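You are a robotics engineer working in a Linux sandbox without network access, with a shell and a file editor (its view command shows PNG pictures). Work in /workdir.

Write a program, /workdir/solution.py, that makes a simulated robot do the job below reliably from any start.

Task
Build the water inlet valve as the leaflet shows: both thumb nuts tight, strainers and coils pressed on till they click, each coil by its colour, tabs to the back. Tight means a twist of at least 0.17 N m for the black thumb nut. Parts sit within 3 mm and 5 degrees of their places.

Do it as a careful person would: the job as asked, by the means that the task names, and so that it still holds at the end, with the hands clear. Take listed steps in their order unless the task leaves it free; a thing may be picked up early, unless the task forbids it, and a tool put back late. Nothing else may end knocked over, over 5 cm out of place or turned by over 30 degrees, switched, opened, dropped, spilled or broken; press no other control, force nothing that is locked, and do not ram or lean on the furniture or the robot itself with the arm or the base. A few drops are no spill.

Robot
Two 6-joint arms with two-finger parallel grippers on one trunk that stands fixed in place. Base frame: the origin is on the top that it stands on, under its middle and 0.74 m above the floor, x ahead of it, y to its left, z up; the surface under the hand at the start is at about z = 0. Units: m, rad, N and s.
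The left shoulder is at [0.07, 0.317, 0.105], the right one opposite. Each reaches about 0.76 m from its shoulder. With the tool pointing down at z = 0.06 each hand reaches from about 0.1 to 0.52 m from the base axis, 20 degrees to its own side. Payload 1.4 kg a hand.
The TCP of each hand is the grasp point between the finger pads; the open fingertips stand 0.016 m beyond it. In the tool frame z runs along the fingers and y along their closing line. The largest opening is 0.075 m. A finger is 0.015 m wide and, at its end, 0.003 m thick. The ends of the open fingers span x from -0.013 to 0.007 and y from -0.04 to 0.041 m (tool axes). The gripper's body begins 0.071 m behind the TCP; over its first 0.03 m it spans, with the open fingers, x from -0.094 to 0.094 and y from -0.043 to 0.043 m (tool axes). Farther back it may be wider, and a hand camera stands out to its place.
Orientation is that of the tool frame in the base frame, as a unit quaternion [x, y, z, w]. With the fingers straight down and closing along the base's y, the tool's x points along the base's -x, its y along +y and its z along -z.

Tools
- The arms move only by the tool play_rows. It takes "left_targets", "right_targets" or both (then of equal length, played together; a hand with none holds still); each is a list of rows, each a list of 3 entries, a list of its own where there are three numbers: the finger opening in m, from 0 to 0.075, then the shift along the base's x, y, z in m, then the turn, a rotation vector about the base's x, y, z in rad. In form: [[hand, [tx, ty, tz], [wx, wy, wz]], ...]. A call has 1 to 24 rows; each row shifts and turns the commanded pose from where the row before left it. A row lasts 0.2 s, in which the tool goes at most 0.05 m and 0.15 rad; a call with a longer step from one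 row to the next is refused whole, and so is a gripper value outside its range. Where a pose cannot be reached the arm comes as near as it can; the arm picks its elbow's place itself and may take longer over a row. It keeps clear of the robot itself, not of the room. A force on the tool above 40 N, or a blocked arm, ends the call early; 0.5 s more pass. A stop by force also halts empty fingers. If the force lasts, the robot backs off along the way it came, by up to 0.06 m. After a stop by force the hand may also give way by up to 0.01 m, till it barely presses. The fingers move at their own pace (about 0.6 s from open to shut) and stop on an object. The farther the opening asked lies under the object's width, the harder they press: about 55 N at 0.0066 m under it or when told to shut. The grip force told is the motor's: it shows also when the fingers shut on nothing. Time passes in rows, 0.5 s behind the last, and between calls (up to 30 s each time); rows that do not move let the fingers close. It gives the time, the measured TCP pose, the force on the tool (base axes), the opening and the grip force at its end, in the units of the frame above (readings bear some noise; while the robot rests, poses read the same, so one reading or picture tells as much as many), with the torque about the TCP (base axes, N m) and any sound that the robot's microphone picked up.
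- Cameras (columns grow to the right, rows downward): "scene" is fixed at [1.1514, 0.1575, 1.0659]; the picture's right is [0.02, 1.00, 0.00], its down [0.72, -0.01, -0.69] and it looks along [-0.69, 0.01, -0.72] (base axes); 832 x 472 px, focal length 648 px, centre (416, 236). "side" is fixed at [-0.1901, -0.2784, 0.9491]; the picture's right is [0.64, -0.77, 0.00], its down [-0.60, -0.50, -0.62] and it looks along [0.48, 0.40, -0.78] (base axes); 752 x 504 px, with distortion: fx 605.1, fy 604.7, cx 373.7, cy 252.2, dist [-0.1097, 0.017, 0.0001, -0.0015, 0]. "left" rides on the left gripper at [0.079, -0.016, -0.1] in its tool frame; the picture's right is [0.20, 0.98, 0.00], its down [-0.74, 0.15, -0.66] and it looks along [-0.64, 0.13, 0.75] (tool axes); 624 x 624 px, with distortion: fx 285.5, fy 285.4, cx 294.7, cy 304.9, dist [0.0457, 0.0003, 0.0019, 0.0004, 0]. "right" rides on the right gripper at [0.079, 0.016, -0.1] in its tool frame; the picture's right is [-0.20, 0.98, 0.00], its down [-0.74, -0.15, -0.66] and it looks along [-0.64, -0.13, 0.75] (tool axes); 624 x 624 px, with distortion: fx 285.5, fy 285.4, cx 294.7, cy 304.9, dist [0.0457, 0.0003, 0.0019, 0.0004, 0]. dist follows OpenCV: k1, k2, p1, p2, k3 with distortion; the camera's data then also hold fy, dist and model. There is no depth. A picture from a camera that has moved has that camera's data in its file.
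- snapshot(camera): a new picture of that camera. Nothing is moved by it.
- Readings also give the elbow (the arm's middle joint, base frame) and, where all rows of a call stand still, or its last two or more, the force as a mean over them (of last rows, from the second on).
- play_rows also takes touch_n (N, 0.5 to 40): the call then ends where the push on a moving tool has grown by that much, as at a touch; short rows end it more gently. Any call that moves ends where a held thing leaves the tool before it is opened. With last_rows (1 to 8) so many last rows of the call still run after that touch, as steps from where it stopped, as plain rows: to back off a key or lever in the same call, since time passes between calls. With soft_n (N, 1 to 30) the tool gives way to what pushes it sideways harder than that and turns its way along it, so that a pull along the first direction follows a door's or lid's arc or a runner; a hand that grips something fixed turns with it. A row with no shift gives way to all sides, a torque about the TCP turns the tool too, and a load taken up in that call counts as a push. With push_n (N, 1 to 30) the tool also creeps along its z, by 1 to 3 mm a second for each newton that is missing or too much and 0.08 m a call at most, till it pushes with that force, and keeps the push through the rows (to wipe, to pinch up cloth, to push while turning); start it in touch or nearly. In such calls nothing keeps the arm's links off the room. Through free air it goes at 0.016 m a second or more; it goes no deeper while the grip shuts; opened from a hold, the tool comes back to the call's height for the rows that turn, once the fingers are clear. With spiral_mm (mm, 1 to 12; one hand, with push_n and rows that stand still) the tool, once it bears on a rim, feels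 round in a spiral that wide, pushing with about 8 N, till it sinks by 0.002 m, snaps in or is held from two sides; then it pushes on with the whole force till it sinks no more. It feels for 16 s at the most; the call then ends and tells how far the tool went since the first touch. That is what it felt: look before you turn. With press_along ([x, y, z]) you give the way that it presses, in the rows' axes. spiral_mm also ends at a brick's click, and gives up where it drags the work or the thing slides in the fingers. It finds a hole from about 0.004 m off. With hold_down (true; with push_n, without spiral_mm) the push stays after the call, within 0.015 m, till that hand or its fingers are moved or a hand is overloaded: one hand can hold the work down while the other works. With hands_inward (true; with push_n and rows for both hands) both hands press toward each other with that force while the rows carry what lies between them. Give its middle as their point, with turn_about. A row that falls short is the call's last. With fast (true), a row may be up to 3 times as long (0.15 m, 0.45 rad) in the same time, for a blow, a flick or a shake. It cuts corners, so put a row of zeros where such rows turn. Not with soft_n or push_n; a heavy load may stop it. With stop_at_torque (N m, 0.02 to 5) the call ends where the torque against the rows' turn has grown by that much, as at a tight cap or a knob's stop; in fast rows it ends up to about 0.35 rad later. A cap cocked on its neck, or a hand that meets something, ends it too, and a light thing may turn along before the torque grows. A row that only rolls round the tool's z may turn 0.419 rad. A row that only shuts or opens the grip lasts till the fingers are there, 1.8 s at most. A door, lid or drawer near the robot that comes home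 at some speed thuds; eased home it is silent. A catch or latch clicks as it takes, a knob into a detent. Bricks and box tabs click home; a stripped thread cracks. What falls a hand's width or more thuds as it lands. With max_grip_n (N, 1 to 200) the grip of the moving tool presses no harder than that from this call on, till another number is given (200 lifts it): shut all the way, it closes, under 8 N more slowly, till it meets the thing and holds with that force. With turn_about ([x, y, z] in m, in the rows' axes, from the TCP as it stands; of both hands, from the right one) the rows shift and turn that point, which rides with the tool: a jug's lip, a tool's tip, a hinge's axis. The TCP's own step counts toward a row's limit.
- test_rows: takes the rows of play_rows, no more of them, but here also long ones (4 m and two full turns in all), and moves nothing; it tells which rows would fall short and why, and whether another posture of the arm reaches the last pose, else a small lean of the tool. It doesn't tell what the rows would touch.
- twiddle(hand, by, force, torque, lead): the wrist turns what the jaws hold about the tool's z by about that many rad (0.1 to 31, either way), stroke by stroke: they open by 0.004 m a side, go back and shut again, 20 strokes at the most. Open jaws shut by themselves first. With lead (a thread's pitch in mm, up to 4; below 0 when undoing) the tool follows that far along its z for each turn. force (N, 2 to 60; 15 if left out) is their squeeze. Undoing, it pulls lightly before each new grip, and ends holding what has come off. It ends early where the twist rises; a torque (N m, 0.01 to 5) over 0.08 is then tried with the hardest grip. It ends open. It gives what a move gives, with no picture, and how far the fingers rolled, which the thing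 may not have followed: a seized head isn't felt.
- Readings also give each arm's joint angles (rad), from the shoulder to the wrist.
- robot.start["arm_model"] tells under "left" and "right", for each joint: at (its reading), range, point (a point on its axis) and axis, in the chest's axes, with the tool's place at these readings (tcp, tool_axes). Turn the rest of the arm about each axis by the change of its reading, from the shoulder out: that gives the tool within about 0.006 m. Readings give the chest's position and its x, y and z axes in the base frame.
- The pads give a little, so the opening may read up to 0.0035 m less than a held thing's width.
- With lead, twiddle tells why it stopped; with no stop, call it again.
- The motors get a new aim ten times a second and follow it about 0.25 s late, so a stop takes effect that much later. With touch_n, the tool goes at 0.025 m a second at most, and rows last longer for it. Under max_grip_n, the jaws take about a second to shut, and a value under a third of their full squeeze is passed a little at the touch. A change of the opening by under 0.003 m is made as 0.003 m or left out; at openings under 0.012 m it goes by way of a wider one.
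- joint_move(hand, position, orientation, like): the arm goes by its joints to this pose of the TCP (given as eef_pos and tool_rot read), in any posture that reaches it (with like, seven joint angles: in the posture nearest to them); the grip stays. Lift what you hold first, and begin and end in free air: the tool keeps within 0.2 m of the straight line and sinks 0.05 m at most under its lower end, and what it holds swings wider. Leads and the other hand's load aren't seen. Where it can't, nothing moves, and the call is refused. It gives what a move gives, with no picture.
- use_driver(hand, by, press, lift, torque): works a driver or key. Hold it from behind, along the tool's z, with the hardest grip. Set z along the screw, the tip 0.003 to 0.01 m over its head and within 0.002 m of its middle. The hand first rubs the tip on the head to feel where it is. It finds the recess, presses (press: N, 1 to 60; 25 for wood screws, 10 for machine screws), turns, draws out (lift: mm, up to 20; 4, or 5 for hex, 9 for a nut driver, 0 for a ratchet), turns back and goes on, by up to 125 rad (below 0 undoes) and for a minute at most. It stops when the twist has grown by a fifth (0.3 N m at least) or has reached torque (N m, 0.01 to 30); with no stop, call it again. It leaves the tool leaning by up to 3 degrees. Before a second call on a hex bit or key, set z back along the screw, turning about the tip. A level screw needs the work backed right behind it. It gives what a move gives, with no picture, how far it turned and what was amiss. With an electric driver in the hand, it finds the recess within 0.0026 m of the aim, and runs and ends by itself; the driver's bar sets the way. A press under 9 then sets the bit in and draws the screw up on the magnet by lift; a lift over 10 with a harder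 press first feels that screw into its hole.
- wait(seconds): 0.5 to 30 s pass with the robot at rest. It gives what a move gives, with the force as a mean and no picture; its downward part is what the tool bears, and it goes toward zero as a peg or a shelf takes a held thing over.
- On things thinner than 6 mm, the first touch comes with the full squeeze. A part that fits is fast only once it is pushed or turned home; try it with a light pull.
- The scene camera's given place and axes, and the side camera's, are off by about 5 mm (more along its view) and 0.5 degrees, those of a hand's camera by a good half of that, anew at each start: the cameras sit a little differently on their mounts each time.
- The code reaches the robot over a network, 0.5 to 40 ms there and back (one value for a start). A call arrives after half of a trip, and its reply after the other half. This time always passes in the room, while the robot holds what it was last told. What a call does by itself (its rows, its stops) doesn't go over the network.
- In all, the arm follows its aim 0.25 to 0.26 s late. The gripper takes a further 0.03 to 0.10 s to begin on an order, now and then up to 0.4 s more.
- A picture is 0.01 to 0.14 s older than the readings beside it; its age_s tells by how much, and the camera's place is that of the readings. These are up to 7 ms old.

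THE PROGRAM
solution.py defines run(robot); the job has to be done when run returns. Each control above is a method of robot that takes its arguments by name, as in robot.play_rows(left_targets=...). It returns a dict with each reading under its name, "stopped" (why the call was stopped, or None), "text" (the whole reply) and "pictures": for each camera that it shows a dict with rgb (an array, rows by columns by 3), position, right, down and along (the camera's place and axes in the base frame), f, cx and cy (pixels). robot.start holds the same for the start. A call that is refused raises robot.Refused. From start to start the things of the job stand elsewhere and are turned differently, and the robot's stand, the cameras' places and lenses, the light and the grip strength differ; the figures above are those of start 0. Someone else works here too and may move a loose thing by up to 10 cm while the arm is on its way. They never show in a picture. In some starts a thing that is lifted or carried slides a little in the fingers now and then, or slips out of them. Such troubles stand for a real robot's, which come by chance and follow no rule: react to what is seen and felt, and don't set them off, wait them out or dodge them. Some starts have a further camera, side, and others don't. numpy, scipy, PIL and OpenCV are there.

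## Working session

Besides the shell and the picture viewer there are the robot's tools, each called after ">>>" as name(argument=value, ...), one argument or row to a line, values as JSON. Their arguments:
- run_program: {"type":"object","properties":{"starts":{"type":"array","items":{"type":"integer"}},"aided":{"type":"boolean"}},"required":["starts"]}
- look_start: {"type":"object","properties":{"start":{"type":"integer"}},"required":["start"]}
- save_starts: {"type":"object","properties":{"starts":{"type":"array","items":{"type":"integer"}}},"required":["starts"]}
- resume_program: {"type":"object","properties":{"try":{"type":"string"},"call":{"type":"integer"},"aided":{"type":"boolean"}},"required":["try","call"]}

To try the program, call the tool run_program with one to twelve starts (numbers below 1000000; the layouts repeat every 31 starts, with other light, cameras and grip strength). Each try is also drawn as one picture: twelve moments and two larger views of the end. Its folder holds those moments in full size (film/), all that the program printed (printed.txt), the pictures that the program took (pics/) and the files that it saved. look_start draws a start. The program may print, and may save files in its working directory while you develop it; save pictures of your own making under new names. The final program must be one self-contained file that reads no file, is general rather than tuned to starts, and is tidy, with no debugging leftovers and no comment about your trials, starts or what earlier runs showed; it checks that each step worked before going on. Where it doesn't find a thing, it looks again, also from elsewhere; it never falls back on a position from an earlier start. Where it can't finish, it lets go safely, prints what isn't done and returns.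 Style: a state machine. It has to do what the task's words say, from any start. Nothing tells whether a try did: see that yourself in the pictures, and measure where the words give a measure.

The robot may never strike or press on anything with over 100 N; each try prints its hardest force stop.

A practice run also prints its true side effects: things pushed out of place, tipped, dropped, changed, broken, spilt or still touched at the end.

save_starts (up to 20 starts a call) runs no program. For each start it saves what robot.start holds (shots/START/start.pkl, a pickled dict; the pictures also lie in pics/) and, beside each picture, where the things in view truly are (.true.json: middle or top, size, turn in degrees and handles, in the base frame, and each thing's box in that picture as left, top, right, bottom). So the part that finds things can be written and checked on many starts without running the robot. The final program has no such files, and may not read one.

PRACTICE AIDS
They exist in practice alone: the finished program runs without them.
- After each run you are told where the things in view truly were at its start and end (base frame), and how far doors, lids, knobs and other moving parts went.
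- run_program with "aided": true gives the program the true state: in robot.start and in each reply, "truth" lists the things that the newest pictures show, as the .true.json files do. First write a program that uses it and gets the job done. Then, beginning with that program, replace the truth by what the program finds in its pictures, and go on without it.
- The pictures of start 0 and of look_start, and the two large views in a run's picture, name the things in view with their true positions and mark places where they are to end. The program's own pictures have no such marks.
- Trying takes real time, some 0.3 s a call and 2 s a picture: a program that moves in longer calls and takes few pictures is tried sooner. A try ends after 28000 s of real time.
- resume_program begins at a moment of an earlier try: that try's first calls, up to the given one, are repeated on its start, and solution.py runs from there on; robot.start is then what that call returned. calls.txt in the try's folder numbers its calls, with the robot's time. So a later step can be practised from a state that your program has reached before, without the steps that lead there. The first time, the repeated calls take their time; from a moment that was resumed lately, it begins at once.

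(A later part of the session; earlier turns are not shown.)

View /workdir/v/lay.png

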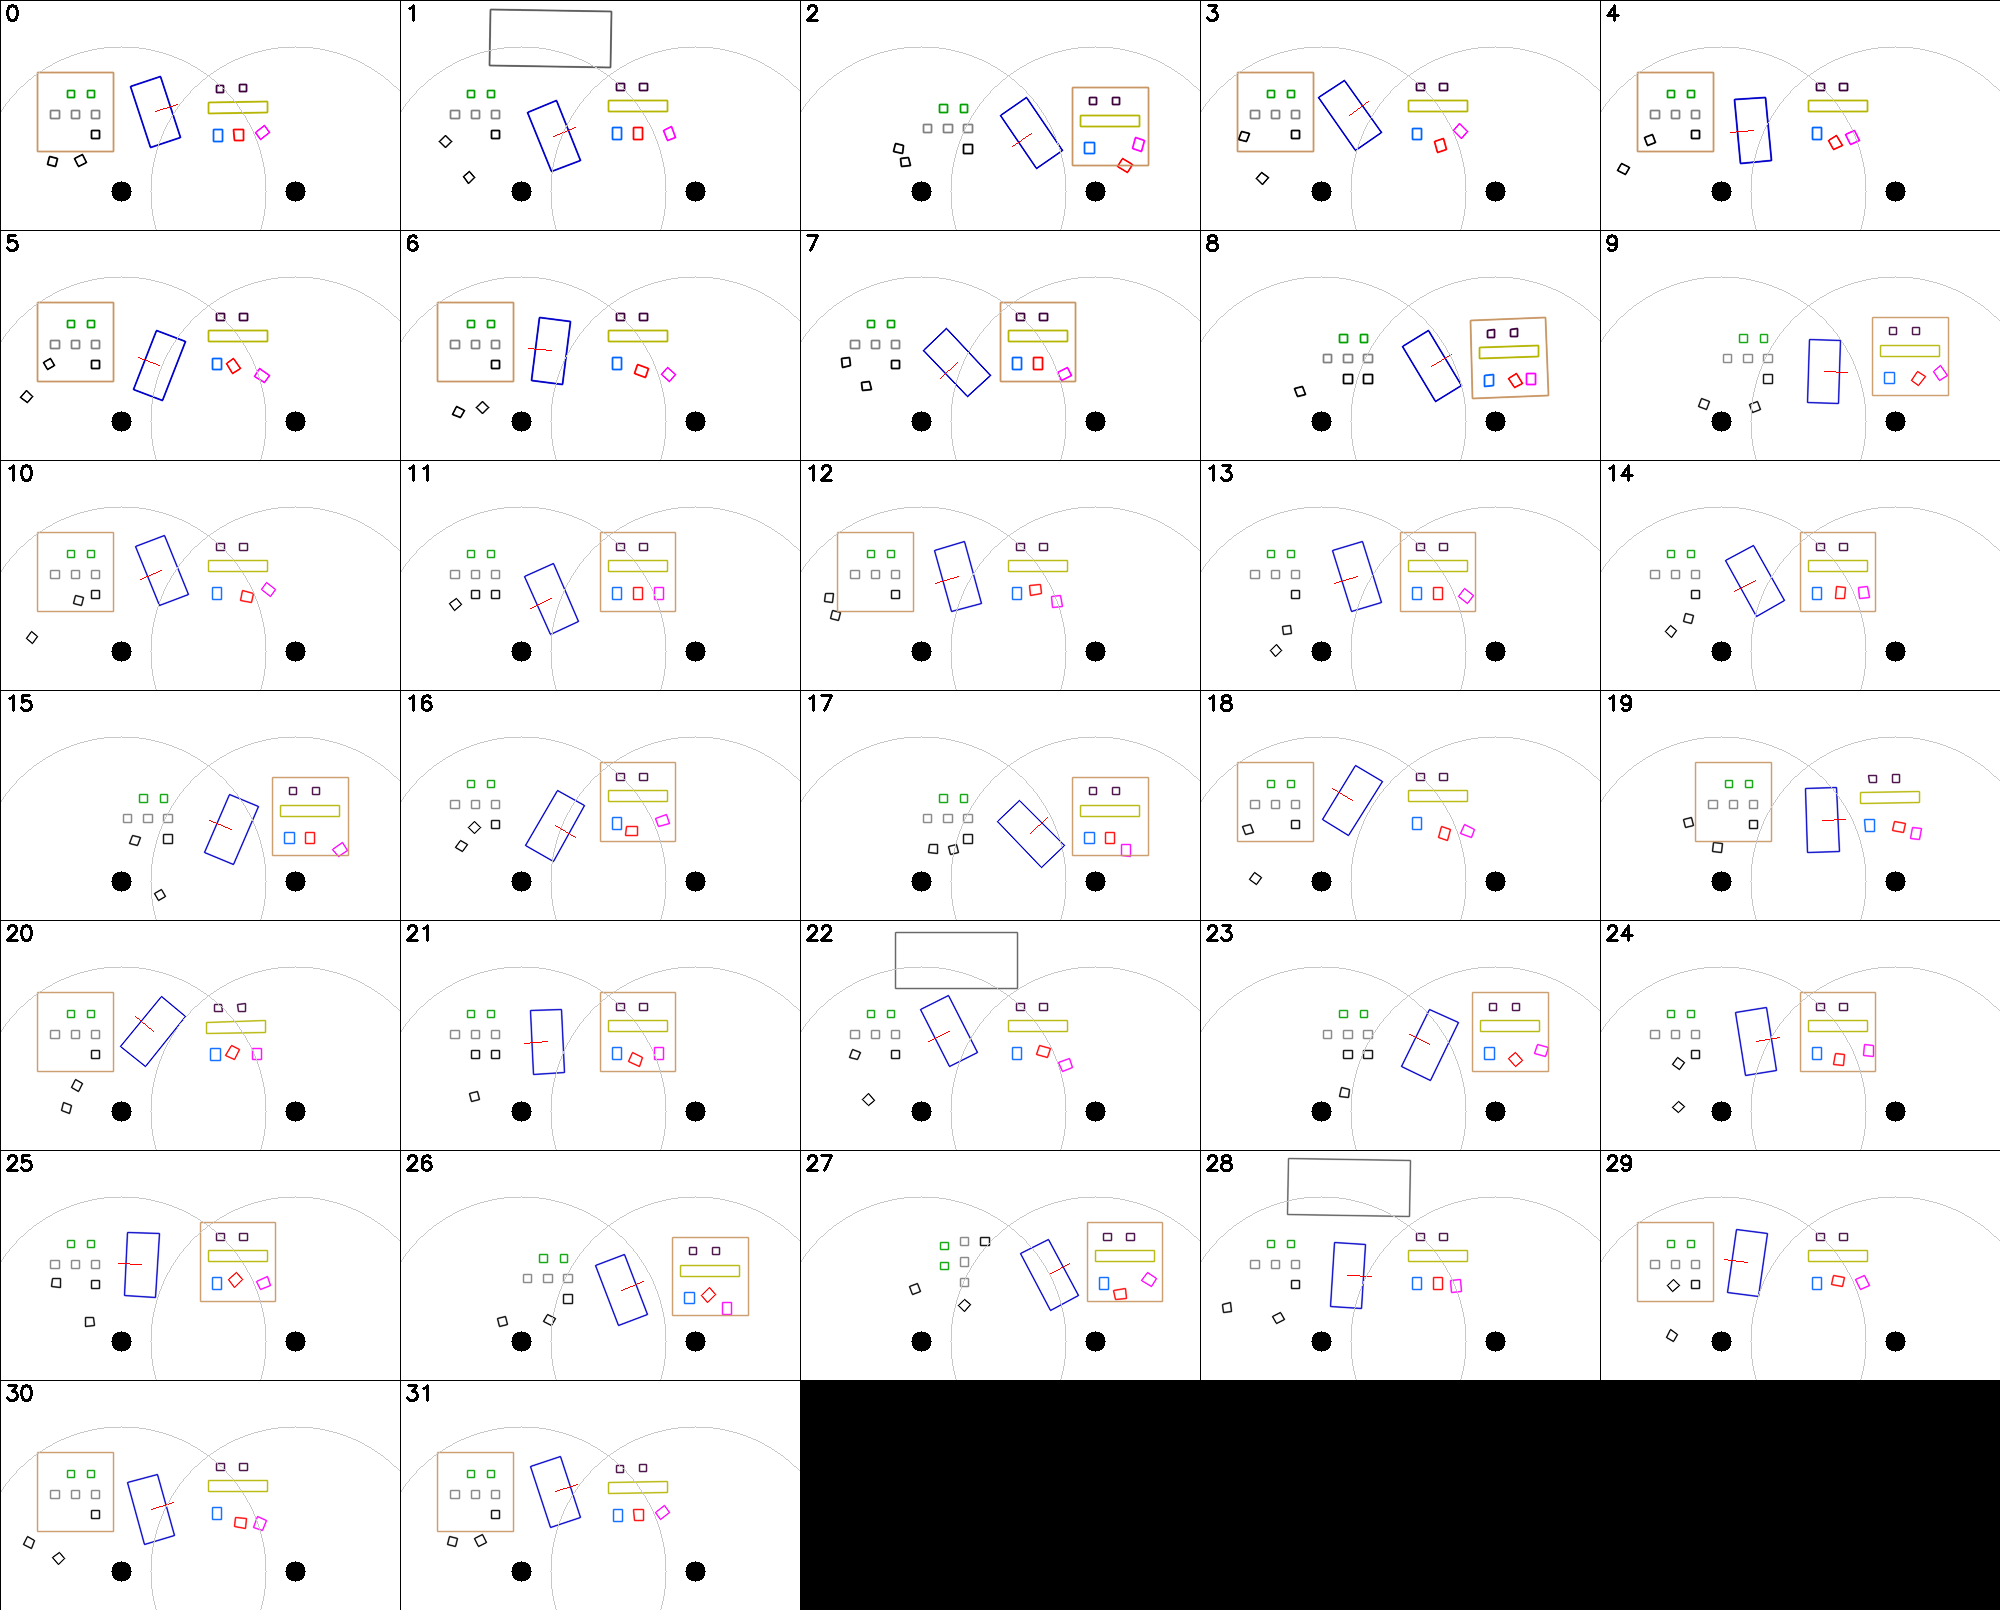

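```bash
cd /workdir; mkdir -p exp; cat > exp/base.py <<'E'
import numpy as np, pickle, json, time
from scipy.spatial.transform import Rotation as Rot
np.set_printoptions(precision=4,suppress=True,linewidth=160)
LOG=[]
def down(yaw,lean=0.0):
    return Rot.from_euler('z',yaw).as_matrix()@Rot.from_euler('y',-lean).as_matrix()@np.diag([-1.,1,-1])
class H:
    def __init__(s,robot,side):
        s.r=robot;s.side=side;s.last=robot.start;s.open=0.075
        s.cp,s.cR=s.pose()
    def pose(s):
        return np.array(s.last[s.side+'_eef_pos']),Rot.from_quat(s.last[s.side+'_tool_rot']).as_matrix()
    def rows(s,rows,**k):
        s.last=s.r.play_rows(**{s.side+'_targets':rows},**k)
        LOG.append(('rows',s.side,rows,k,{a:b for a,b in s.last.items() if a!='pictures'}))
        return s.last
    def shift(s,d,w=(0,0,0),op=None,step=.04,tail=0,**k):
        if op is not None: s.open=op
        d=np.array(d,float);w=np.array(w,float)
        n=max(1,int(np.ceil(max(np.linalg.norm(d)/step,np.linalg.norm(w)/.14))))
        rows=[[s.open,(d/n).tolist(),(w/n).tolist()]]*n+[[s.open,[0,0,0],[0,0,0]]]*tail
        s.cp=s.cp+d;s.cR=Rot.from_rotvec(w).as_matrix()@s.cR
        for i in range(0,len(rows),24): s.rows(rows[i:i+24],**k)
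        return s.last
    def go(s,p,R=None,op=None,**k):
        R=s.cR if R is None else R
        s.shift(np.array(p)-s.cp,Rot.from_matrix(R@s.cR.T).as_rotvec(),op,**k)
        s.show()
    def show(s,tag=''):
        p,R=s.pose()
        print(tag,s.side,'t',s.last['t'],'cmd',s.cp,'err mm',(p-s.cp)*1e3,'deg',np.degrees(Rot.from_matrix(R@s.cR.T).as_rotvec()),'F',s.last[s.side+'_wrist_force'],'gap',s.last[s.side+'_finger_gap'],s.last['stopped'])
    def snap(s,tag,cam=None):
        r=s.r.snapshot(camera=cam or s.side)
        LOG.append(('snap',tag,cam or s.side,dict(r),{a:b for a,b in s.last.items() if a!='pictures'}))
        return r
def save():
    pickle.dump(LOG,open('log.pkl','wb'))
def find(robot,name):
    tr=robot.start['truth']
    if isinstance(tr,dict): tr=tr['things']
    return [a for a in tr if a['name']==name]
E
cat > exp/e1.py <<'E'
def run(robot):
    print(str(robot.start['truth'])[:600])
    print([a for a in dir(robot) if not a.startswith('_')])
    L=H(robot,'left')
    v=find(robot,'valve body')[0]; c=np.array(v['centre'])
    t0=time.time()
    L.go([c[0],c[1],.2],down(0))
    print(L.last['text']); print(L.last.keys(), L.last['pictures'].keys(),time.time()-t0)
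    r=L.snap('a'); print(r['text'],r.keys())
    L.go([c[0]+.08,c[1],.2],down(0));L.snap('b')
    L.go([c[0]+.05,c[1],.12],down(0));L.snap('c')
    L.go([c[0],c[1],.10],down(0));L.snap('d')
    L.go([c[0],c[1]+.04,.10],down(-1.2));L.snap('e')
    L.go([c[0],c[1]-.04,.10],down(-1.2));L.snap('f')
    L.go([c[0],c[1]+.04,.10],down(1.0));L.snap('g')
    L.go([c[0]+.08,c[1],.2],down(0,.4));L.snap('h')
    for d in ([.001,0,0],[.001,0,0],[.002,0,0],[.002,0,0],[-.002,0,0],[-.002,0,0],[-.002,0,0],[0,.002,0],[0,.002,0],[0,.002,0],[0,-.002,0],[0,-.002,0],[0,-.002,0],[0,0,.002],[0,0,.002],[0,0,.002],[0,0,-.002],[0,0,-.002],[0,0,-.002],[0,0,0]):
        L.shift(d);L.show(str(d))
    save()
E
cat exp/base.py exp/e1.py > solution.py
```

```text
(no output)
```

>>> run_program(
  starts=[0],
  aided=true,
)

```text
start 0: the program ran to its end; ended at 30 s after 36 calls; force stops 0; side effects: none; picture: runs/003_start0/film.png
truly, at the start (base frame, m): valve body middle [0.334, 0.183, 0.033], turned -162.0 degrees; diaphragm middle [0.167, 0.442, 0.007], turned 27.0 degrees; guide tube middle [0.326, 0.53, 0.027], turned -90.0 degrees; diaphragm middle [0.164, 0.538, 0.007], turned -103.0 degrees; guide tube middle [0.326, 0.46, 0.027], turned -90.0 degrees; diaphragm middle [0.256, 0.39, 0.011], turned -90.0 degrees; guide tube middle [0.326, 0.39, 0.027], turned -90.0 degrees; clamp plate middle [0.349, -0.1, 0.018], turned -89.0 degrees; black thumb nut middle [0.414, -0.039, 0.011], turned -89.0 degrees; strainer middle [0.396, 0.475, 0.013], turned -90.0 degrees; black thumb nut middle [0.416, -0.119, 0.011], turned -89.0 degrees; strainer middle [0.396, 0.405, 0.013], turned -90.0 degrees; red coil middle [0.254, -0.103, 0.019], turned -89.0 degrees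; white coil middle [0.262, -0.185, 0.019], turned -142.0 degrees; blue coil middle [0.253, -0.031, 0.019], turned -89.0 degrees; seal tray middle [0.334, 0.46, 0.007], turned -90.0 degrees
truly, at the end (base frame, m): valve body middle [0.334, 0.183, 0.033], turned -162.0 degrees; diaphragm middle [0.167, 0.442, 0.007], turned 27.0 degrees; guide tube middle [0.326, 0.53, 0.027], turned -90.0 degrees; diaphragm middle [0.164, 0.538, 0.007], turned -103.0 degrees; guide tube middle [0.326, 0.46, 0.027], turned -90.0 degrees; diaphragm middle [0.256, 0.39, 0.011], turned -90.0 degrees; guide tube middle [0.326, 0.39, 0.027], turned -90.0 degrees; clamp plate middle [0.349, -0.1, 0.018], turned -89.0 degrees; black thumb nut middle [0.414, -0.039, 0.011], turned -89.0 degrees; strainer middle [0.396, 0.475, 0.013], turned -90.0 degrees; black thumb nut middle [0.416, -0.119, 0.011], turned -89.0 degrees; strainer middle [0.396, 0.405, 0.013], turned -90.0 degrees; red coil middle [0.254, -0.103, 0.019], turned -89.0 degrees; white coil middle [0.262, -0.185, 0.019], turned -142.0 degrees; blue coil middle [0.253, -0.031, 0.019], turned -89.0 degrees; coil tray middle [0.329, -0.101, 0.008], turned -89.0 degrees
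7.2] deg [-0.6088  0.7706  0.6953] F [-5.3, 0.5, -4.6] gap 0.0749 None
[0.002, 0, 0] left t 18.0 cmd [0.42  0.183 0.2  ] err mm [-95.2  85.9 -27.2] deg [-0.586   0.7706  0.583 ] F [-4.5, 0.6, -4.5] gap 0.0749 None
[-0.002, 0, 0] left t 18.7 cmd [0.418 0.183 0.2  ] err mm [-93.3  85.7 -27.2] deg [-0.5633  0.7706  0.4707] F [-2.8, 2.1, -4.1] gap 0.0749 None
[-0.002, 0, 0] left t 19.4 cmd [0.416 0.183 0.2  ] err mm [-91.4  85.6 -27.1] deg [-0.5633  0.7706  0.4707] F [-1.5, 0.8, -2.6] gap 0.0749 None
[-0.002, 0, 0] left t 20.2 cmd [0.414 0.183 0.2  ] err mm [-89.4  85.1 -27. ] deg [-0.5633  0.7706  0.4707] F [-0.4, 1.9, -0.8] gap 0.0749 None
[0, 0.002, 0] left t 20.9 cmd [0.414 0.185 0.2  ] err mm [-89.3  84.  -27. ] deg [-0.5633  0.7706  0.4707] F [1.0, -0.7, -1.1] gap 0.0749 None
[0, 0.002, 0] left t 21.6 cmd [0.414 0.187 0.2  ] err mm [-89.2  83.1 -27.2] deg [-0.4054  0.7706  0.2687] F [0.4, -1.5, -0.3] gap 0.0749 None
[0, 0.002, 0] left t 22.4 cmd [0.414 0.189 0.2  ] err mm [-89.1  83.5 -27.1] deg [-0.1807  0.7706  0.3143] F [0.9, -1.0, -0.1] gap 0.0749 None
[0, -0.002, 0] left t 23.1 cmd [0.414 0.187 0.2  ] err mm [-89.1  85.3 -27.1] deg [-0.1351  0.7706  0.0896] F [0.3, -0.6, -0.4] gap 0.0749 None
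[0, -0.002, 0] left t 23.9 cmd [0.414 0.185 0.2  ] err mm [-89.3  86.3 -27. ] deg [-0.2475  0.7706  0.0668] F [0.1, 0.4, -0.2] gap 0.0749 None
[0, -0.002, 0] left t 24.6 cmd [0.414 0.183 0.2  ] err mm [-89.3  87.4 -27.1] deg [-0.2247  0.7706 -0.0455] F [0.4, 1.7, -0.6] gap 0.0749 None
[0, 0, 0.002] left t 25.3 cmd [0.414 0.183 0.202] err mm [-89.5  86.5 -29. ] deg [-0.1792  0.7706 -0.2703] F [-0.7, 0.6, -2.2] gap 0.0749 None
[0, 0, 0.002] left t 26.1 cmd [0.414 0.183 0.204] err mm [-88.9  86.6 -30.1] deg [-0.1792  0.7706 -0.2703] F [-2.3, 1.7, -4.5] gap 0.0749 None
[0, 0, 0.002] left t 26.8 cmd [0.414 0.183 0.206] err mm [-87.5  86.5 -29.5] deg [-0.314   0.3209 -0.1805] F [-0.2, 0.9, -5.2] gap 0.0749 None
[0, 0, -0.002] left t 27.5 cmd [0.414 0.183 0.204] err mm [-87.7  86.5 -27.3] deg [-0.314   0.3209 -0.1805] F [-0.3, 0.9, -1.5] gap 0.0749 None
[0, 0, -0.002] left t 28.3 cmd [0.414 0.183 0.202] err mm [-87.7  86.5 -25.4] deg [-0.314   0.3209 -0.1805] F [0.6, 1.9, -0.9] gap 0.0749 None
[0, 0, -0.002] left t 29.0 cmd [0.414 0.183 0.2  ] err mm [-87.7  86.5 -23.4] deg [-0.314   0.3209 -0.1805] F [2.6, 1.4, 1.0] gap 0.0749 None
[0, 0, 0] left t 29.8 cmd [0.414 0.183 0.2  ] err mm [-87.7  86.5 -23.4] deg [-0.314   0.3209 -0.1805] F [2.1, 1.1, 1.5] gap 0.0749 None
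```

```bash
cd /workdir; ls -R runs/003_start0 | head -60; cut -c1-700 runs/003_start0/printed.txt | head -90; head -20 runs/003_start0/calls.txt | cut -c1-300
```

```text
runs/003_start0:
calls.txt
film
film.png
log.pkl
pics
printed.txt
solution.py

runs/003_start0/film:
00_0s.png
01_5s.png
02_5s.png
03_13s.png
04_13s.png
05_18s.png
06_18s.png
07_23s.png
08_23s.png
09_28s.png
10_28s.png
11_30s.png

runs/003_start0/pics:
000_left.json
000_left.png
000_right.json
000_right.png
000_scene.json
000_scene.png
000_side.json
000_side.png
002_left.json
002_left.png
004_left.json
004_left.png
006_left.json
006_left.png
009_left.json
009_left.png
011_left.json
011_left.png
013_left.json
013_left.png
016_left.json
016_left.png
018_left.json
018_left.png
[{'name': 'valve body', 'centre': [0.334, 0.183, 0.033], 'size': [0.22, 0.108, 0.065], 'yaw': -162.0, 'tilt': 0, 'foot_top_z': [0.0, 0.065]}, {'name': 'diaphragm', 'centre': [0.167, 0.442, 0.007], 'size': [0.029, 0.029, 0.014], 'yaw': 27.0, 'tilt': 0, 'foot_top_z': [0.0, 0.014]}, {'name': 'guide tube', 'centre': [0.326, 0.53, 0.027], 'size': [0.029, 0.029, 0.046], 'yaw': -90.0, 'tilt': 0, 'foot_top_z': [0.004, 0.05]}, {'name': 'diaphragm', 'centre': [0.164, 0.538, 0.007], 'size': [0.029, 0.029, 0.014], 'yaw': -103.0, 'tilt': 0, 'foot_top_z': [0.0, 0.014]}, {'name': 'guide tube', 'centre': [0.3
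['Refused', 'start']
 left t 2.4 cmd [0.334 0.183 0.2  ] err mm [-42.9  86.1 -22.9] deg [-0.5729 -0.4583 -1.1459] F [-5.1, 1.2, -4.1] gap 0.0749 None
t: 2.4
left_eef_pos: [0.2911, 0.2691, 0.1771]
left_tool_rot: [0.01, 1.0, -0.005, 0.004]
left_wrist_force: [-5.1, 1.2, -4.1]
left_ft_torque: [-0.07, -0.1, -0.04]
left_finger_gap: 0.0749
left_gripper_force: 0.1
left_joint angles: [0.11, 0.026, 0.0, 1.59, 1.515, 1.56, 0.089]
left_elbow: [0.0871, 0.297, 0.369]
left hand out of reach, approached as far as the arm can: row 9 (row 9: joint 4 at its end (1 is at the shoulder); short by 0.025 m and 0.0 rad)
right_eef_pos: [0.3953, -0.2947, 0.1284]
right_tool_rot: [0.0, 1.0, 0.004, -0.01]
right_wrist_force: [-0.3, 0.9, 0.1]
right_ft_torque: [0.01, 0.0, 0.01]
right_finger_gap: 0.0749
right_gripper_force: 0.1
right_joint angles: [0.01, 0.442, 0.0, 1.274, 1.445, 1.56, 0.01]
right_elbow: [0.1931, -0.2989, 0.3441]
left joints allow a turn about the tool's z of: [1.745, -1.571]
chest position: [0.0003, -0.0001, 0.105]
chest axes: [[1.0, 0.0, 0.0], [0.0, 1.0, 0.0], [0.0, 0.0, 1.0]]
dict_keys(['stopped', 'text', 't', 'left_eef_pos', 'left_tool_rot', 'left_wrist_force', 'left_ft_torque', 'left_finger_gap', 'left_gripper_force', 'left_joint angles', 'left_elbow', 'left hand out of reach, approached as far as the arm can', 'right_eef_pos', 'right_tool_rot', 'right_wrist_force', 'right_ft_torque', 'right_finger_gap', 'right_gripper_force', 'right_joint angles', 'right_elbow', "left joints allow a turn about the tool's z of", 'chest position', 'chest axes', 'truth', 'pictures']) dict_keys([]) 1.8316550254821777
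taken dict_keys(['stopped', 'text', 'taken', 'truth', 'pictures'])
 left t 3.4 cmd [0.414 0.183 0.2  ] err mm [-91.2  83.5 -24. ] deg [-0.573  -0.2292 -0.1146] F [-6.7, -0.8, -4.8] gap 0.0749 None
 left t 4.5 cmd [0.384 0.183 0.12 ] err mm [-93.7  85.8 -22.3] deg [-0.3437  2.7497 -0.3437] F [5.7, -0.6, 0.9] gap 0.0749 None
 left t 5.5 cmd [0.334 0.183 0.1  ] err mm [-89.4  86.2 -21.2] deg [-0.4583  1.2604 -0.2292] F [2.6, 1.0, 1.5] gap 0.0749 None
 left t 7.9 cmd [0.334 0.223 0.1  ] err mm [-83.6  83.2 -22.4] deg [-0.6724 -0.3736  3.3464] F [4.4, 0.5, 0.8] gap 0.0749 None
 left t 9.0 cmd [0.334 0.143 0.1  ] err mm [-92.3  89.5 -24.8] deg [-0.3984  1.2448 -1.6141] F [-3.9, 2.4, -1.6] gap 0.0749 None
 left t 12.8 cmd [0.334 0.223 0.1  ] err mm [-85.3  84.  -22.4] deg [-0.1369 -0.4667 -2.3713] F [4.2, 0.3, 1.6] gap 0.0749 None
 left t 15.0 cmd [0.414 0.183 0.2  ] err mm [-93.8  85.4 -29.1] deg [-1.3322  1.1297  2.5355] F [-2.1, 1.5, -3.5] gap 0.0749 None
[0.001, 0, 0] left t 15.8 cmd [0.415 0.183 0.2  ] err mm [-93.6  86.  -27.5] deg [-0.6088  0.7706  0.6953] F [-5.4, 1.4, -4.4] gap 0.0749 None
[0.001, 0, 0] left t 16.5 cmd [0.416 0.183 0.2  ] err mm [-94.4  86.  -27.4] deg [-0.6087  0.6581  0.6952] F [-4.5, 1.5, -3.3] gap 0.0749 None
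[0.002, 0, 0] left t 17.2 cmd [0.418 0.183 0.2  ] err mm [-94.8  85.7 -27.2] deg [-0.6088  0.7706  0.6953] F [-5.3, 0.5, -4.6] gap 0.0749 None
[0.002, 0, 0] left t 18.0 cmd [0.42  0.183 0.2  ] err mm [-95.2  85.9 -27.2] deg [-0.586   0.7706  0.583 ] F [-4.5, 0.6, -4.5] gap 0.0749 None
[-0.002, 0, 0] left t 18.7 cmd [0.418 0.183 0.2  ] err mm [-93.3  85.7 -27.2] deg [-0.5633  0.7706  0.4707] F [-2.8, 2.1, -4.1] gap 0.0749 None
[-0.002, 0, 0] left t 19.4 cmd [0.416 0.183 0.2  ] err mm [-91.4  85.6 -27.1] deg [-0.5633  0.7706  0.4707] F [-1.5, 0.8, -2.6] gap 0.0749 None
[-0.002, 0, 0] left t 20.2 cmd [0.414 0.183 0.2  ] err mm [-89.4  85.1 -27. ] deg [-0.5633  0.7706  0.4707] F [-0.4, 1.9, -0.8] gap 0.0749 None
[0, 0.002, 0] left t 20.9 cmd [0.414 0.185 0.2  ] err mm [-89.3  84.  -27. ] deg [-0.5633  0.7706  0.4707] F [1.0, -0.7, -1.1] gap 0.0749 None
[0, 0.002, 0] left t 21.6 cmd [0.414 0.187 0.2  ] err mm [-89.2  83.1 -27.2] deg [-0.4054  0.7706  0.2687] F [0.4, -1.5, -0.3] gap 0.0749 None
[0, 0.002, 0] left t 22.4 cmd [0.414 0.189 0.2  ] err mm [-89.1  83.5 -27.1] deg [-0.1807  0.7706  0.3143] F [0.9, -1.0, -0.1] gap 0.0749 None
[0, -0.002, 0] left t 23.1 cmd [0.414 0.187 0.2  ] err mm [-89.1  85.3 -27.1] deg [-0.1351  0.7706  0.0896] F [0.3, -0.6, -0.4] gap 0.0749 None
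[0, -0.002, 0] left t 23.9 cmd [0.414 0.185 0.2  ] err mm [-89.3  86.3 -27. ] deg [-0.2475  0.7706  0.0668] F [0.1, 0.4, -0.2] gap 0.0749 None
[0, -0.002, 0] left t 24.6 cmd [0.414 0.183 0.2  ] err mm [-89.3  87.4 -27.1] deg [-0.2247  0.7706 -0.0455] F [0.4, 1.7, -0.6] gap 0.0749 None
[0, 0, 0.002] left t 25.3 cmd [0.414 0.183 0.202] err mm [-89.5  86.5 -29. ] deg [-0.1792  0.7706 -0.2703] F [-0.7, 0.6, -2.2] gap 0.0749 None
[0, 0, 0.002] left t 26.1 cmd [0.414 0.183 0.204] err mm [-88.9  86.6 -30.1] deg [-0.1792  0.7706 -0.2703] F [-2.3, 1.7, -4.5] gap 0.0749 None
[0, 0, 0.002] left t 26.8 cmd [0.414 0.183 0.206] err mm [-87.5  86.5 -29.5] deg [-0.314   0.3209 -0.1805] F [-0.2, 0.9, -5.2] gap 0.0749 None
[0, 0, -0.002] left t 27.5 cmd [0.414 0.183 0.204] err mm [-87.7  86.5 -27.3] deg [-0.314   0.3209 -0.1805] F [-0.3, 0.9, -1.5] gap 0.0749 None
[0, 0, -0.002] left t 28.3 cmd [0.414 0.183 0.202] err mm [-87.7  86.5 -25.4] deg [-0.314   0.3209 -0.1805] F [0.6, 1.9, -0.9] gap 0.0749 None
[0, 0, -0.002] left t 29.0 cmd [0.414 0.183 0.2  ] err mm [-87.7  86.5 -23.4] deg [-0.314   0.3209 -0.1805] F [2.6, 1.4, 1.0] gap 0.0749 None
[0, 0, 0] left t 29.8 cmd [0.414 0.183 0.2  ] err mm [-87.7  86.5 -23.4] deg [-0.314   0.3209 -0.1805] F [2.1, 1.1, 1.5] gap 0.0749 None
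1 2.4 s play_rows
2 2.4 s snapshot
3 3.4 s play_rows
4 3.4 s snapshot
5 4.5 s play_rows
6 4.5 s snapshot
7 5.5 s play_rows
8 5.5 s snapshot
9 7.9 s play_rows
10 7.9 s snapshot
11 9.0 s play_rows
12 9.1 s snapshot
13 12.8 s play_rows
14 12.8 s snapshot
15 15.0 s play_rows
16 15.0 s snapshot
17 15.8 s play_rows
18 16.5 s play_rows
19 17.2 s play_rows
20 18.0 s play_rows
```

```bash
cd /workdir; cat > mont.py <<'E'
import sys,cv2,numpy as np
def mont(files,out,cols=3,size=624,labels=None):
    ims=[]
    for k,f in enumerate(files):
        im=cv2.imread(f) if isinstance(f,str) else f.copy()
        s=size/max(im.shape[:2]); im=cv2.resize(im,None,fx=s,fy=s,interpolation=cv2.INTER_AREA if s<1 else cv2.INTER_CUBIC)
        cv2.putText(im,labels[k] if labels else (f.split('/')[-1][:-4] if isinstance(f,str) else str(k)),(4,16),0,.55,(0,255,255),2)
        ims.append(im)
    h=max(i.shape[0] for i in ims); w=max(i.shape[1] for i in ims)
    ims=[cv2.copyMakeBorder(i,0,h-i.shape[0],0,w-i.shape[1],0) for i in ims]
    while len(ims)%cols: ims.append(ims[0]*0)
    cv2.imwrite(out,np.vstack([np.hstack(ims[i:i+cols]) for i in range(0,len(ims),cols)]))
if __name__=='__main__':
    mont(sys.argv[4:],sys.argv[1],int(sys.argv[2]),int(sys.argv[3]))
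E
python3 mont.py v/m.png 3 624 runs/003_start0/pics/0*_left.png
```

```text
(no output)
```

View /workdir/v/m.png

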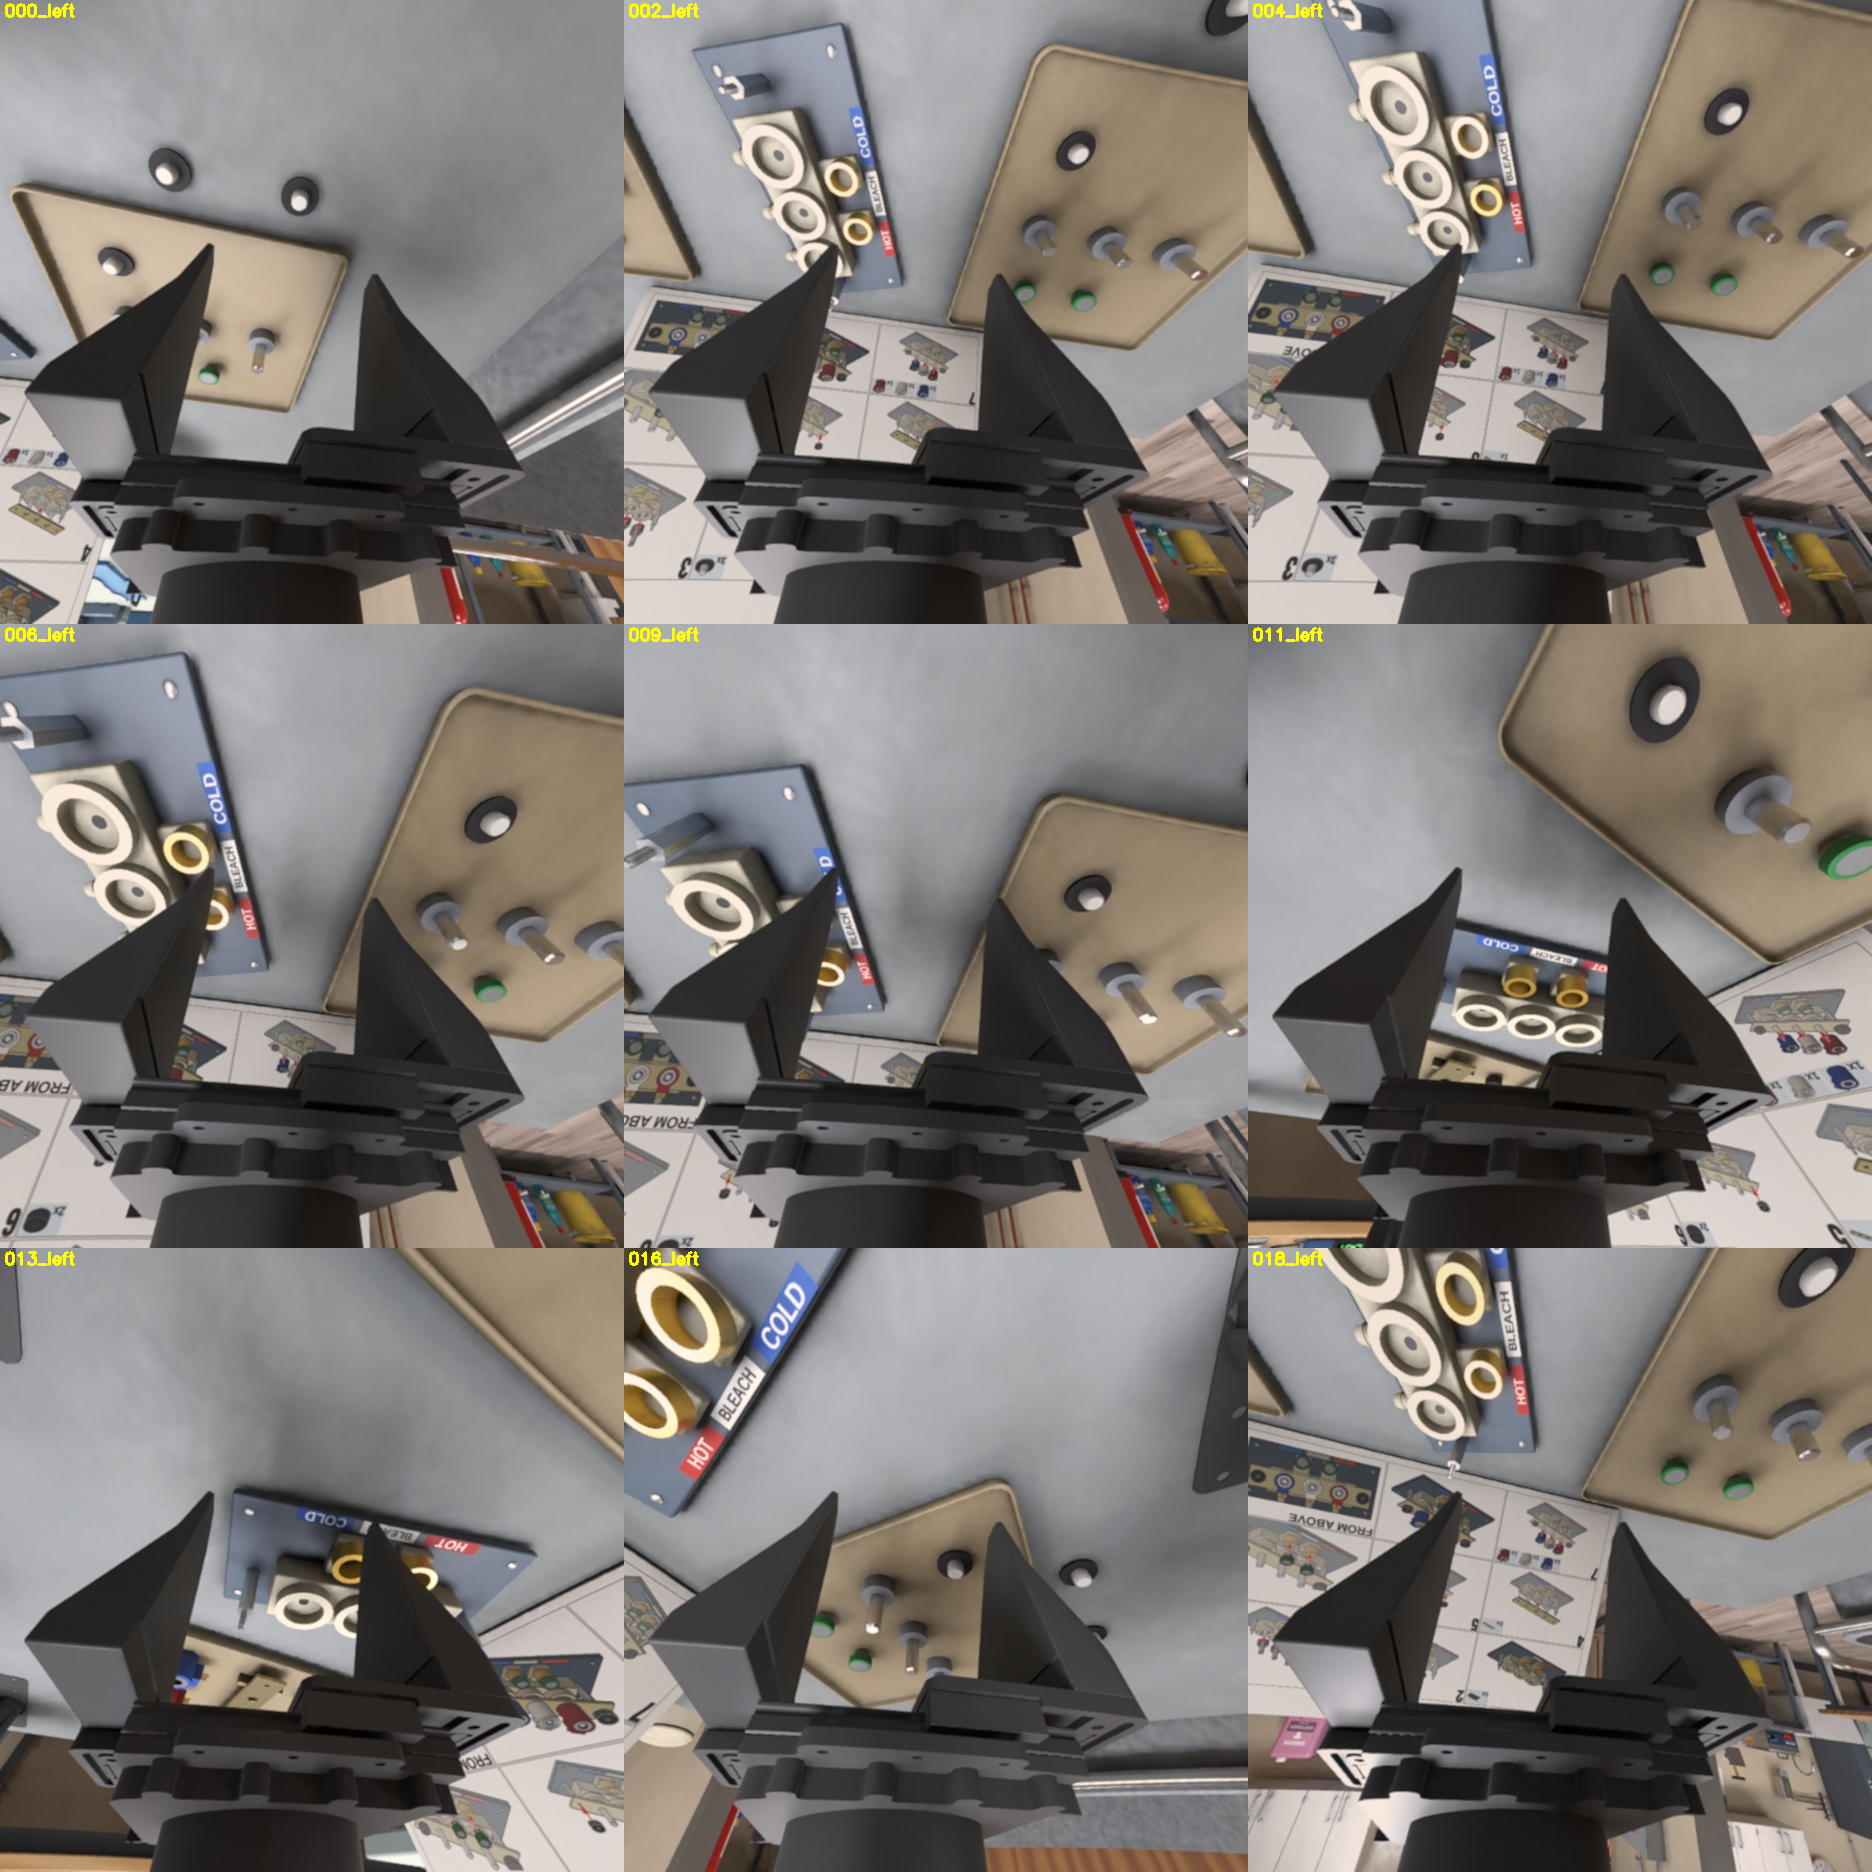

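```bash
cd /workdir; cat > exp/kin.py <<'E'
class Kin:
    IDX=[0,1,3,4,5,6]
    def __init__(s,start,side):
        m=start['arm_model'][side]; I=s.IDX
        chest=np.array([0,0,start['chest position'][2]])
        s.at=np.array(m['at'])[I]; s.lo,s.hi=np.array(m['range'])[I].T
        s.pt=np.array(m['point'])[I]+chest
        s.ax=np.array(m['axis'])[I]; s.ax/=np.linalg.norm(s.ax,axis=1)[:,None]
        s.tcp=np.array(m['tcp'])+chest
        s.R0=Rot.from_matrix(np.array(m['tool_axes']).T).as_matrix()
    def fk(s,q,jac=False):
        R=np.eye(3);t=np.zeros(3);A=[];P=[]
        Rs=Rot.from_rotvec(s.ax*(np.array(q)-s.at)[:,None]).as_matrix()
        for i in range(6):
            A.append(R@s.ax[i]);P.append(R@s.pt[i]+t)
            t=t+R@(s.pt[i]-Rs[i]@s.pt[i]);R=R@Rs[i]
        p=R@s.tcp+t
        if not jac: return p,R@s.R0
        A=np.array(A);P=np.array(P)
        return p,R@s.R0,np.vstack([np.cross(A,p-P).T,A.T])
    def ik(s,p,R,q=None,it=40):
        if q is None:
            az=np.arctan2(p[1]-s.pt[0,1],p[0]-s.pt[0,0])
            q=np.array([az*s.ax[0,2],.44,1.27,1.3,1.57,0.])
        q=np.array(q,float)
        for _ in range(it):
            pp,RR,J=s.fk(q,True)
            e=np.r_[p-pp,.2*Rot.from_matrix(R@RR.T).as_rotvec()]
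            if np.linalg.norm(e)<1e-5: break
            J[3:]*=.2
            d=np.linalg.solve(J.T@J+1e-5*np.eye(6),J.T@e)
            q+=d*min(1,.5/np.abs(d).max())
        ok=np.linalg.norm(e)<1e-4
        return q,(min((q-s.lo).min(),(s.hi-q).min()) if ok else -9)
E
cat > t1.py <<'E'
exec(open('exp/base.py').read()); exec(open('exp/kin.py').read())
st=pickle.load(open('shots/0/start.pkl','rb'))
K=Kin(st,'left')
log=pickle.load(open('runs/003_start0/log.pkl','rb'))
for e in log[:18]:
    if e[0]=='rows':
        r=e[4]; q=np.array(r['left_joint angles'])[K.IDX]; p,R=K.fk(q)
        print(q,(p-r['left_eef_pos'])*1e3,np.degrees((Rot.from_matrix(R)*Rot.from_quat(r['left_tool_rot']).inv()).as_rotvec()), r.get("left joints allow a turn about the tool's z of"))
for lean in (0,.1,.3):
  print('lean',lean)
  for z in (.01,.04,.07,.1,.12,.14,.16,.18,.2,.24):
    print(z,' '.join('%5.2f'%K.ik(np.array([.06+r,.3,z]),down(0,lean))[1] for r in np.arange(.1,.62,.03)))
print(np.arange(.1,.62,.03))
print(K.ik(np.array([.06+.5,.3,.06]),down(0)))
print(K.ik(np.array([.06+.15,.3,.01]),down(0)))
E
python3 t1.py
```

```text
[0.11  0.026 1.59  1.515 1.56  0.089] [-0.0569 -0.3166  0.0161] [-0.0986 -0.0844 -0.0637] [1.745, -1.571]
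[0.105 0.154 1.456 1.527 1.56  0.101] [ 0.1135 -0.4315 -0.1811] [-0.0643  0.0296 -0.1195] [2.269, -2.094]
[0.108 0.065 1.876 1.248 1.56  0.103] [-0.1501 -0.067   0.1828] [0.0212 0.0158 0.0681] [2.269, -2.094]
[ 0.127 -0.12   2.128  1.155  1.56   0.124] [-0.0441 -0.0179 -0.2673] [0.0037 0.0331 0.0605] [2.443, -2.094]
[ 0.152 -0.225  2.211  1.145  1.56  -0.99 ] [ 0.6133 -0.0647 -0.0532] [-0.0375 -0.1168 -0.0292] [0.873, -3.491]
[ 0.494 -0.147  2.159  1.145  1.555 -0.735] [0.2202 0.0617 0.4262] [ 0.0051 -0.0485 -0.0436] [1.396, -2.967]
[-0.202 -0.195  2.19   1.14   1.566  0.756] [ 0.1032  0.11   -0.0694] [-0.0429  0.0397 -0.0394] [3.142, -1.222]
[ 0.12  -0.206  1.831  1.14   1.611  0.161] [-0.1839 -0.0713 -0.3648] [ 0.0438  0.1015 -0.006 ] [2.269, -2.094]
[ 0.122 -0.206  1.824  1.138  1.611  0.129] [ 0.3218 -0.0072  0.1867] [-0.0457 -0.0548  0.0222] [2.269, -2.094]
[ 0.122 -0.206  1.824  1.138  1.611  0.129] [ 0.1218 -0.0072  0.0867] [-0.0465  0.0577  0.0217] [2.269, -2.094]
lean 0
0.01  0.43  0.52  0.61  0.69  0.69  0.67  0.65  0.61  0.55  0.49  0.41  0.30  0.12 -9.00 -9.00 -9.00 -9.00 -9.00
0.04  0.44  0.50  0.54  0.56  0.56  0.55  0.53  0.50  0.45  0.38  0.30  0.19 -0.06 -9.00 -9.00 -9.00 -9.00 -9.00
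0.07  0.31  0.37  0.41  0.43  0.44  0.43  0.41  0.38  0.34  0.27  0.19  0.05 -9.00 -9.00 -9.00 -9.00 -9.00 -9.00
0.1  0.19  0.24  0.28  0.31  0.32  0.32  0.30  0.27  0.22  0.15  0.06 -0.13 -9.00 -9.00 -9.00 -9.00 -9.00 -9.00
0.12  0.11  0.17  0.20  0.23  0.24  0.24  0.22  0.19  0.14  0.07 -0.04 -9.00 -9.00 -9.00 -9.00 -9.00 -9.00 -9.00
0.14  0.04  0.09  0.13  0.15  0.16  0.16  0.14  0.11  0.06 -0.02 -0.16 -9.00 -9.00 -9.00 -9.00 -9.00 -9.00 -9.00
0.16 -0.04  0.01  0.05  0.07  0.08  0.08  0.06  0.02 -0.03 -0.13 -9.00 -9.00 -9.00 -9.00 -9.00 -9.00 -9.00 -9.00
0.18 -0.11 -0.06 -0.03 -0.01  0.00 -0.01 -0.03 -0.07 -0.13 -0.25 -9.00 -9.00 -9.00 -9.00 -9.00 -9.00 -9.00 -9.00
0.2 -0.18 -0.14 -0.11 -0.09 -0.08 -0.09 -0.11 -0.16 -0.24 -9.00 -9.00 -9.00 -9.00 -9.00 -9.00 -9.00 -9.00 -9.00
0.24 -0.33 -0.29 -0.27 -0.25 -0.25 -0.27 -0.31 -0.40 -9.00 -9.00 -9.00 -9.00 -9.00 -9.00 -9.00 -9.00 -9.00 -9.00
lean 0.1
0.01  0.38  0.46  0.54  0.64  0.75  0.78  0.76  0.73  0.69  0.63  0.56  0.48  0.36  0.15 -9.00 -9.00 -9.00 -9.00
0.04  0.46  0.54  0.60  0.63  0.65  0.65  0.64  0.61  0.58  0.52  0.46  0.37  0.24 -9.00 -9.00 -9.00 -9.00 -9.00
0.07  0.33  0.41  0.46  0.50  0.52  0.53  0.52  0.50  0.46  0.41  0.35  0.25  0.10 -9.00 -9.00 -9.00 -9.00 -9.00
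0.1  0.22  0.29  0.34  0.38  0.40  0.41  0.40  0.38  0.35  0.30  0.23  0.12 -9.00 -9.00 -9.00 -9.00 -9.00 -9.00
0.12  0.14  0.21  0.26  0.30  0.32  0.33  0.32  0.30  0.27  0.22  0.14  0.01 -9.00 -9.00 -9.00 -9.00 -9.00 -9.00
0.14  0.07  0.14  0.18  0.22  0.24  0.25  0.24  0.22  0.19  0.13  0.04 -0.14 -9.00 -9.00 -9.00 -9.00 -9.00 -9.00
0.16  0.00  0.06  0.11  0.14  0.16  0.17  0.16  0.14  0.10  0.04 -0.07 -9.00 -9.00 -9.00 -9.00 -9.00 -9.00 -9.00
0.18 -0.07 -0.01  0.03  0.06  0.08  0.09  0.08  0.05  0.01 -0.07 -0.22 -9.00 -9.00 -9.00 -9.00 -9.00 -9.00 -9.00
0.2 -0.14 -0.08 -0.04 -0.01  0.00  0.01 -0.01 -0.04 -0.09 -0.19 -9.00 -9.00 -9.00 -9.00 -9.00 -9.00 -9.00 -9.00
0.24 -0.28 -0.23 -0.20 -0.18 -0.17 -0.17 -0.20 -0.25 -0.36 -9.00 -9.00 -9.00 -9.00 -9.00 -9.00 -9.00 -9.00 -9.00
lean 0.3
0.01  0.29  0.34  0.40  0.48  0.58  0.68  0.79  0.91  0.95  0.92  0.87  0.81  0.74  0.64  0.51 -9.00 -9.00 -9.00
0.04  0.40  0.45  0.51  0.58  0.67  0.76  0.85  0.85  0.83  0.80  0.76  0.71  0.63  0.53  0.37 -9.00 -9.00 -9.00
0.07  0.37  0.48  0.57  0.64  0.68  0.71  0.73  0.73  0.72  0.69  0.65  0.59  0.52  0.41  0.17 -9.00 -9.00 -9.00
0.1  0.27  0.37  0.45  0.51  0.56  0.59  0.61  0.61  0.60  0.57  0.53  0.48  0.39  0.26 -9.00 -9.00 -9.00 -9.00
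0.12  0.21  0.30  0.37  0.43  0.48  0.51  0.53  0.53  0.52  0.49  0.45  0.39  0.30  0.13 -9.00 -9.00 -9.00 -9.00
0.14  0.14  0.23  0.30  0.36  0.40  0.43  0.45  0.45  0.44  0.41  0.37  0.31  0.20 -9.00 -9.00 -9.00 -9.00 -9.00
0.16  0.08  0.16  0.23  0.28  0.33  0.35  0.37  0.37  0.36  0.33  0.28  0.21  0.07 -9.00 -9.00 -9.00 -9.00 -9.00
0.18  0.02  0.10  0.16  0.21  0.25  0.28  0.29  0.29  0.28  0.24  0.19  0.10 -9.00 -9.00 -9.00 -9.00 -9.00 -9.00
0.2 -0.04  0.03  0.09  0.14  0.17  0.20  0.21  0.21  0.19  0.15  0.09 -0.05 -9.00 -9.00 -9.00 -9.00 -9.00 -9.00
0.24 -0.17 -0.11 -0.06 -0.01  0.02  0.03  0.04  0.03 -0.01 -0.07 -0.26 -9.00 -9.00 -9.00 -9.00 -9.00 -9.00 -9.00
[0.1  0.13 0.16 0.19 0.22 0.25 0.28 0.31 0.34 0.37 0.4  0.43 0.46 0.49 0.52 0.55 0.58 0.61]
(array([0.    , 1.198 , 0.27  , 1.6645, 1.5707, 0.0001]), -9)
(array([ 0.0001, -0.1949,  2.4738,  0.8627,  1.5707,  0.0002]), np.float64(0.58053295403518))
```

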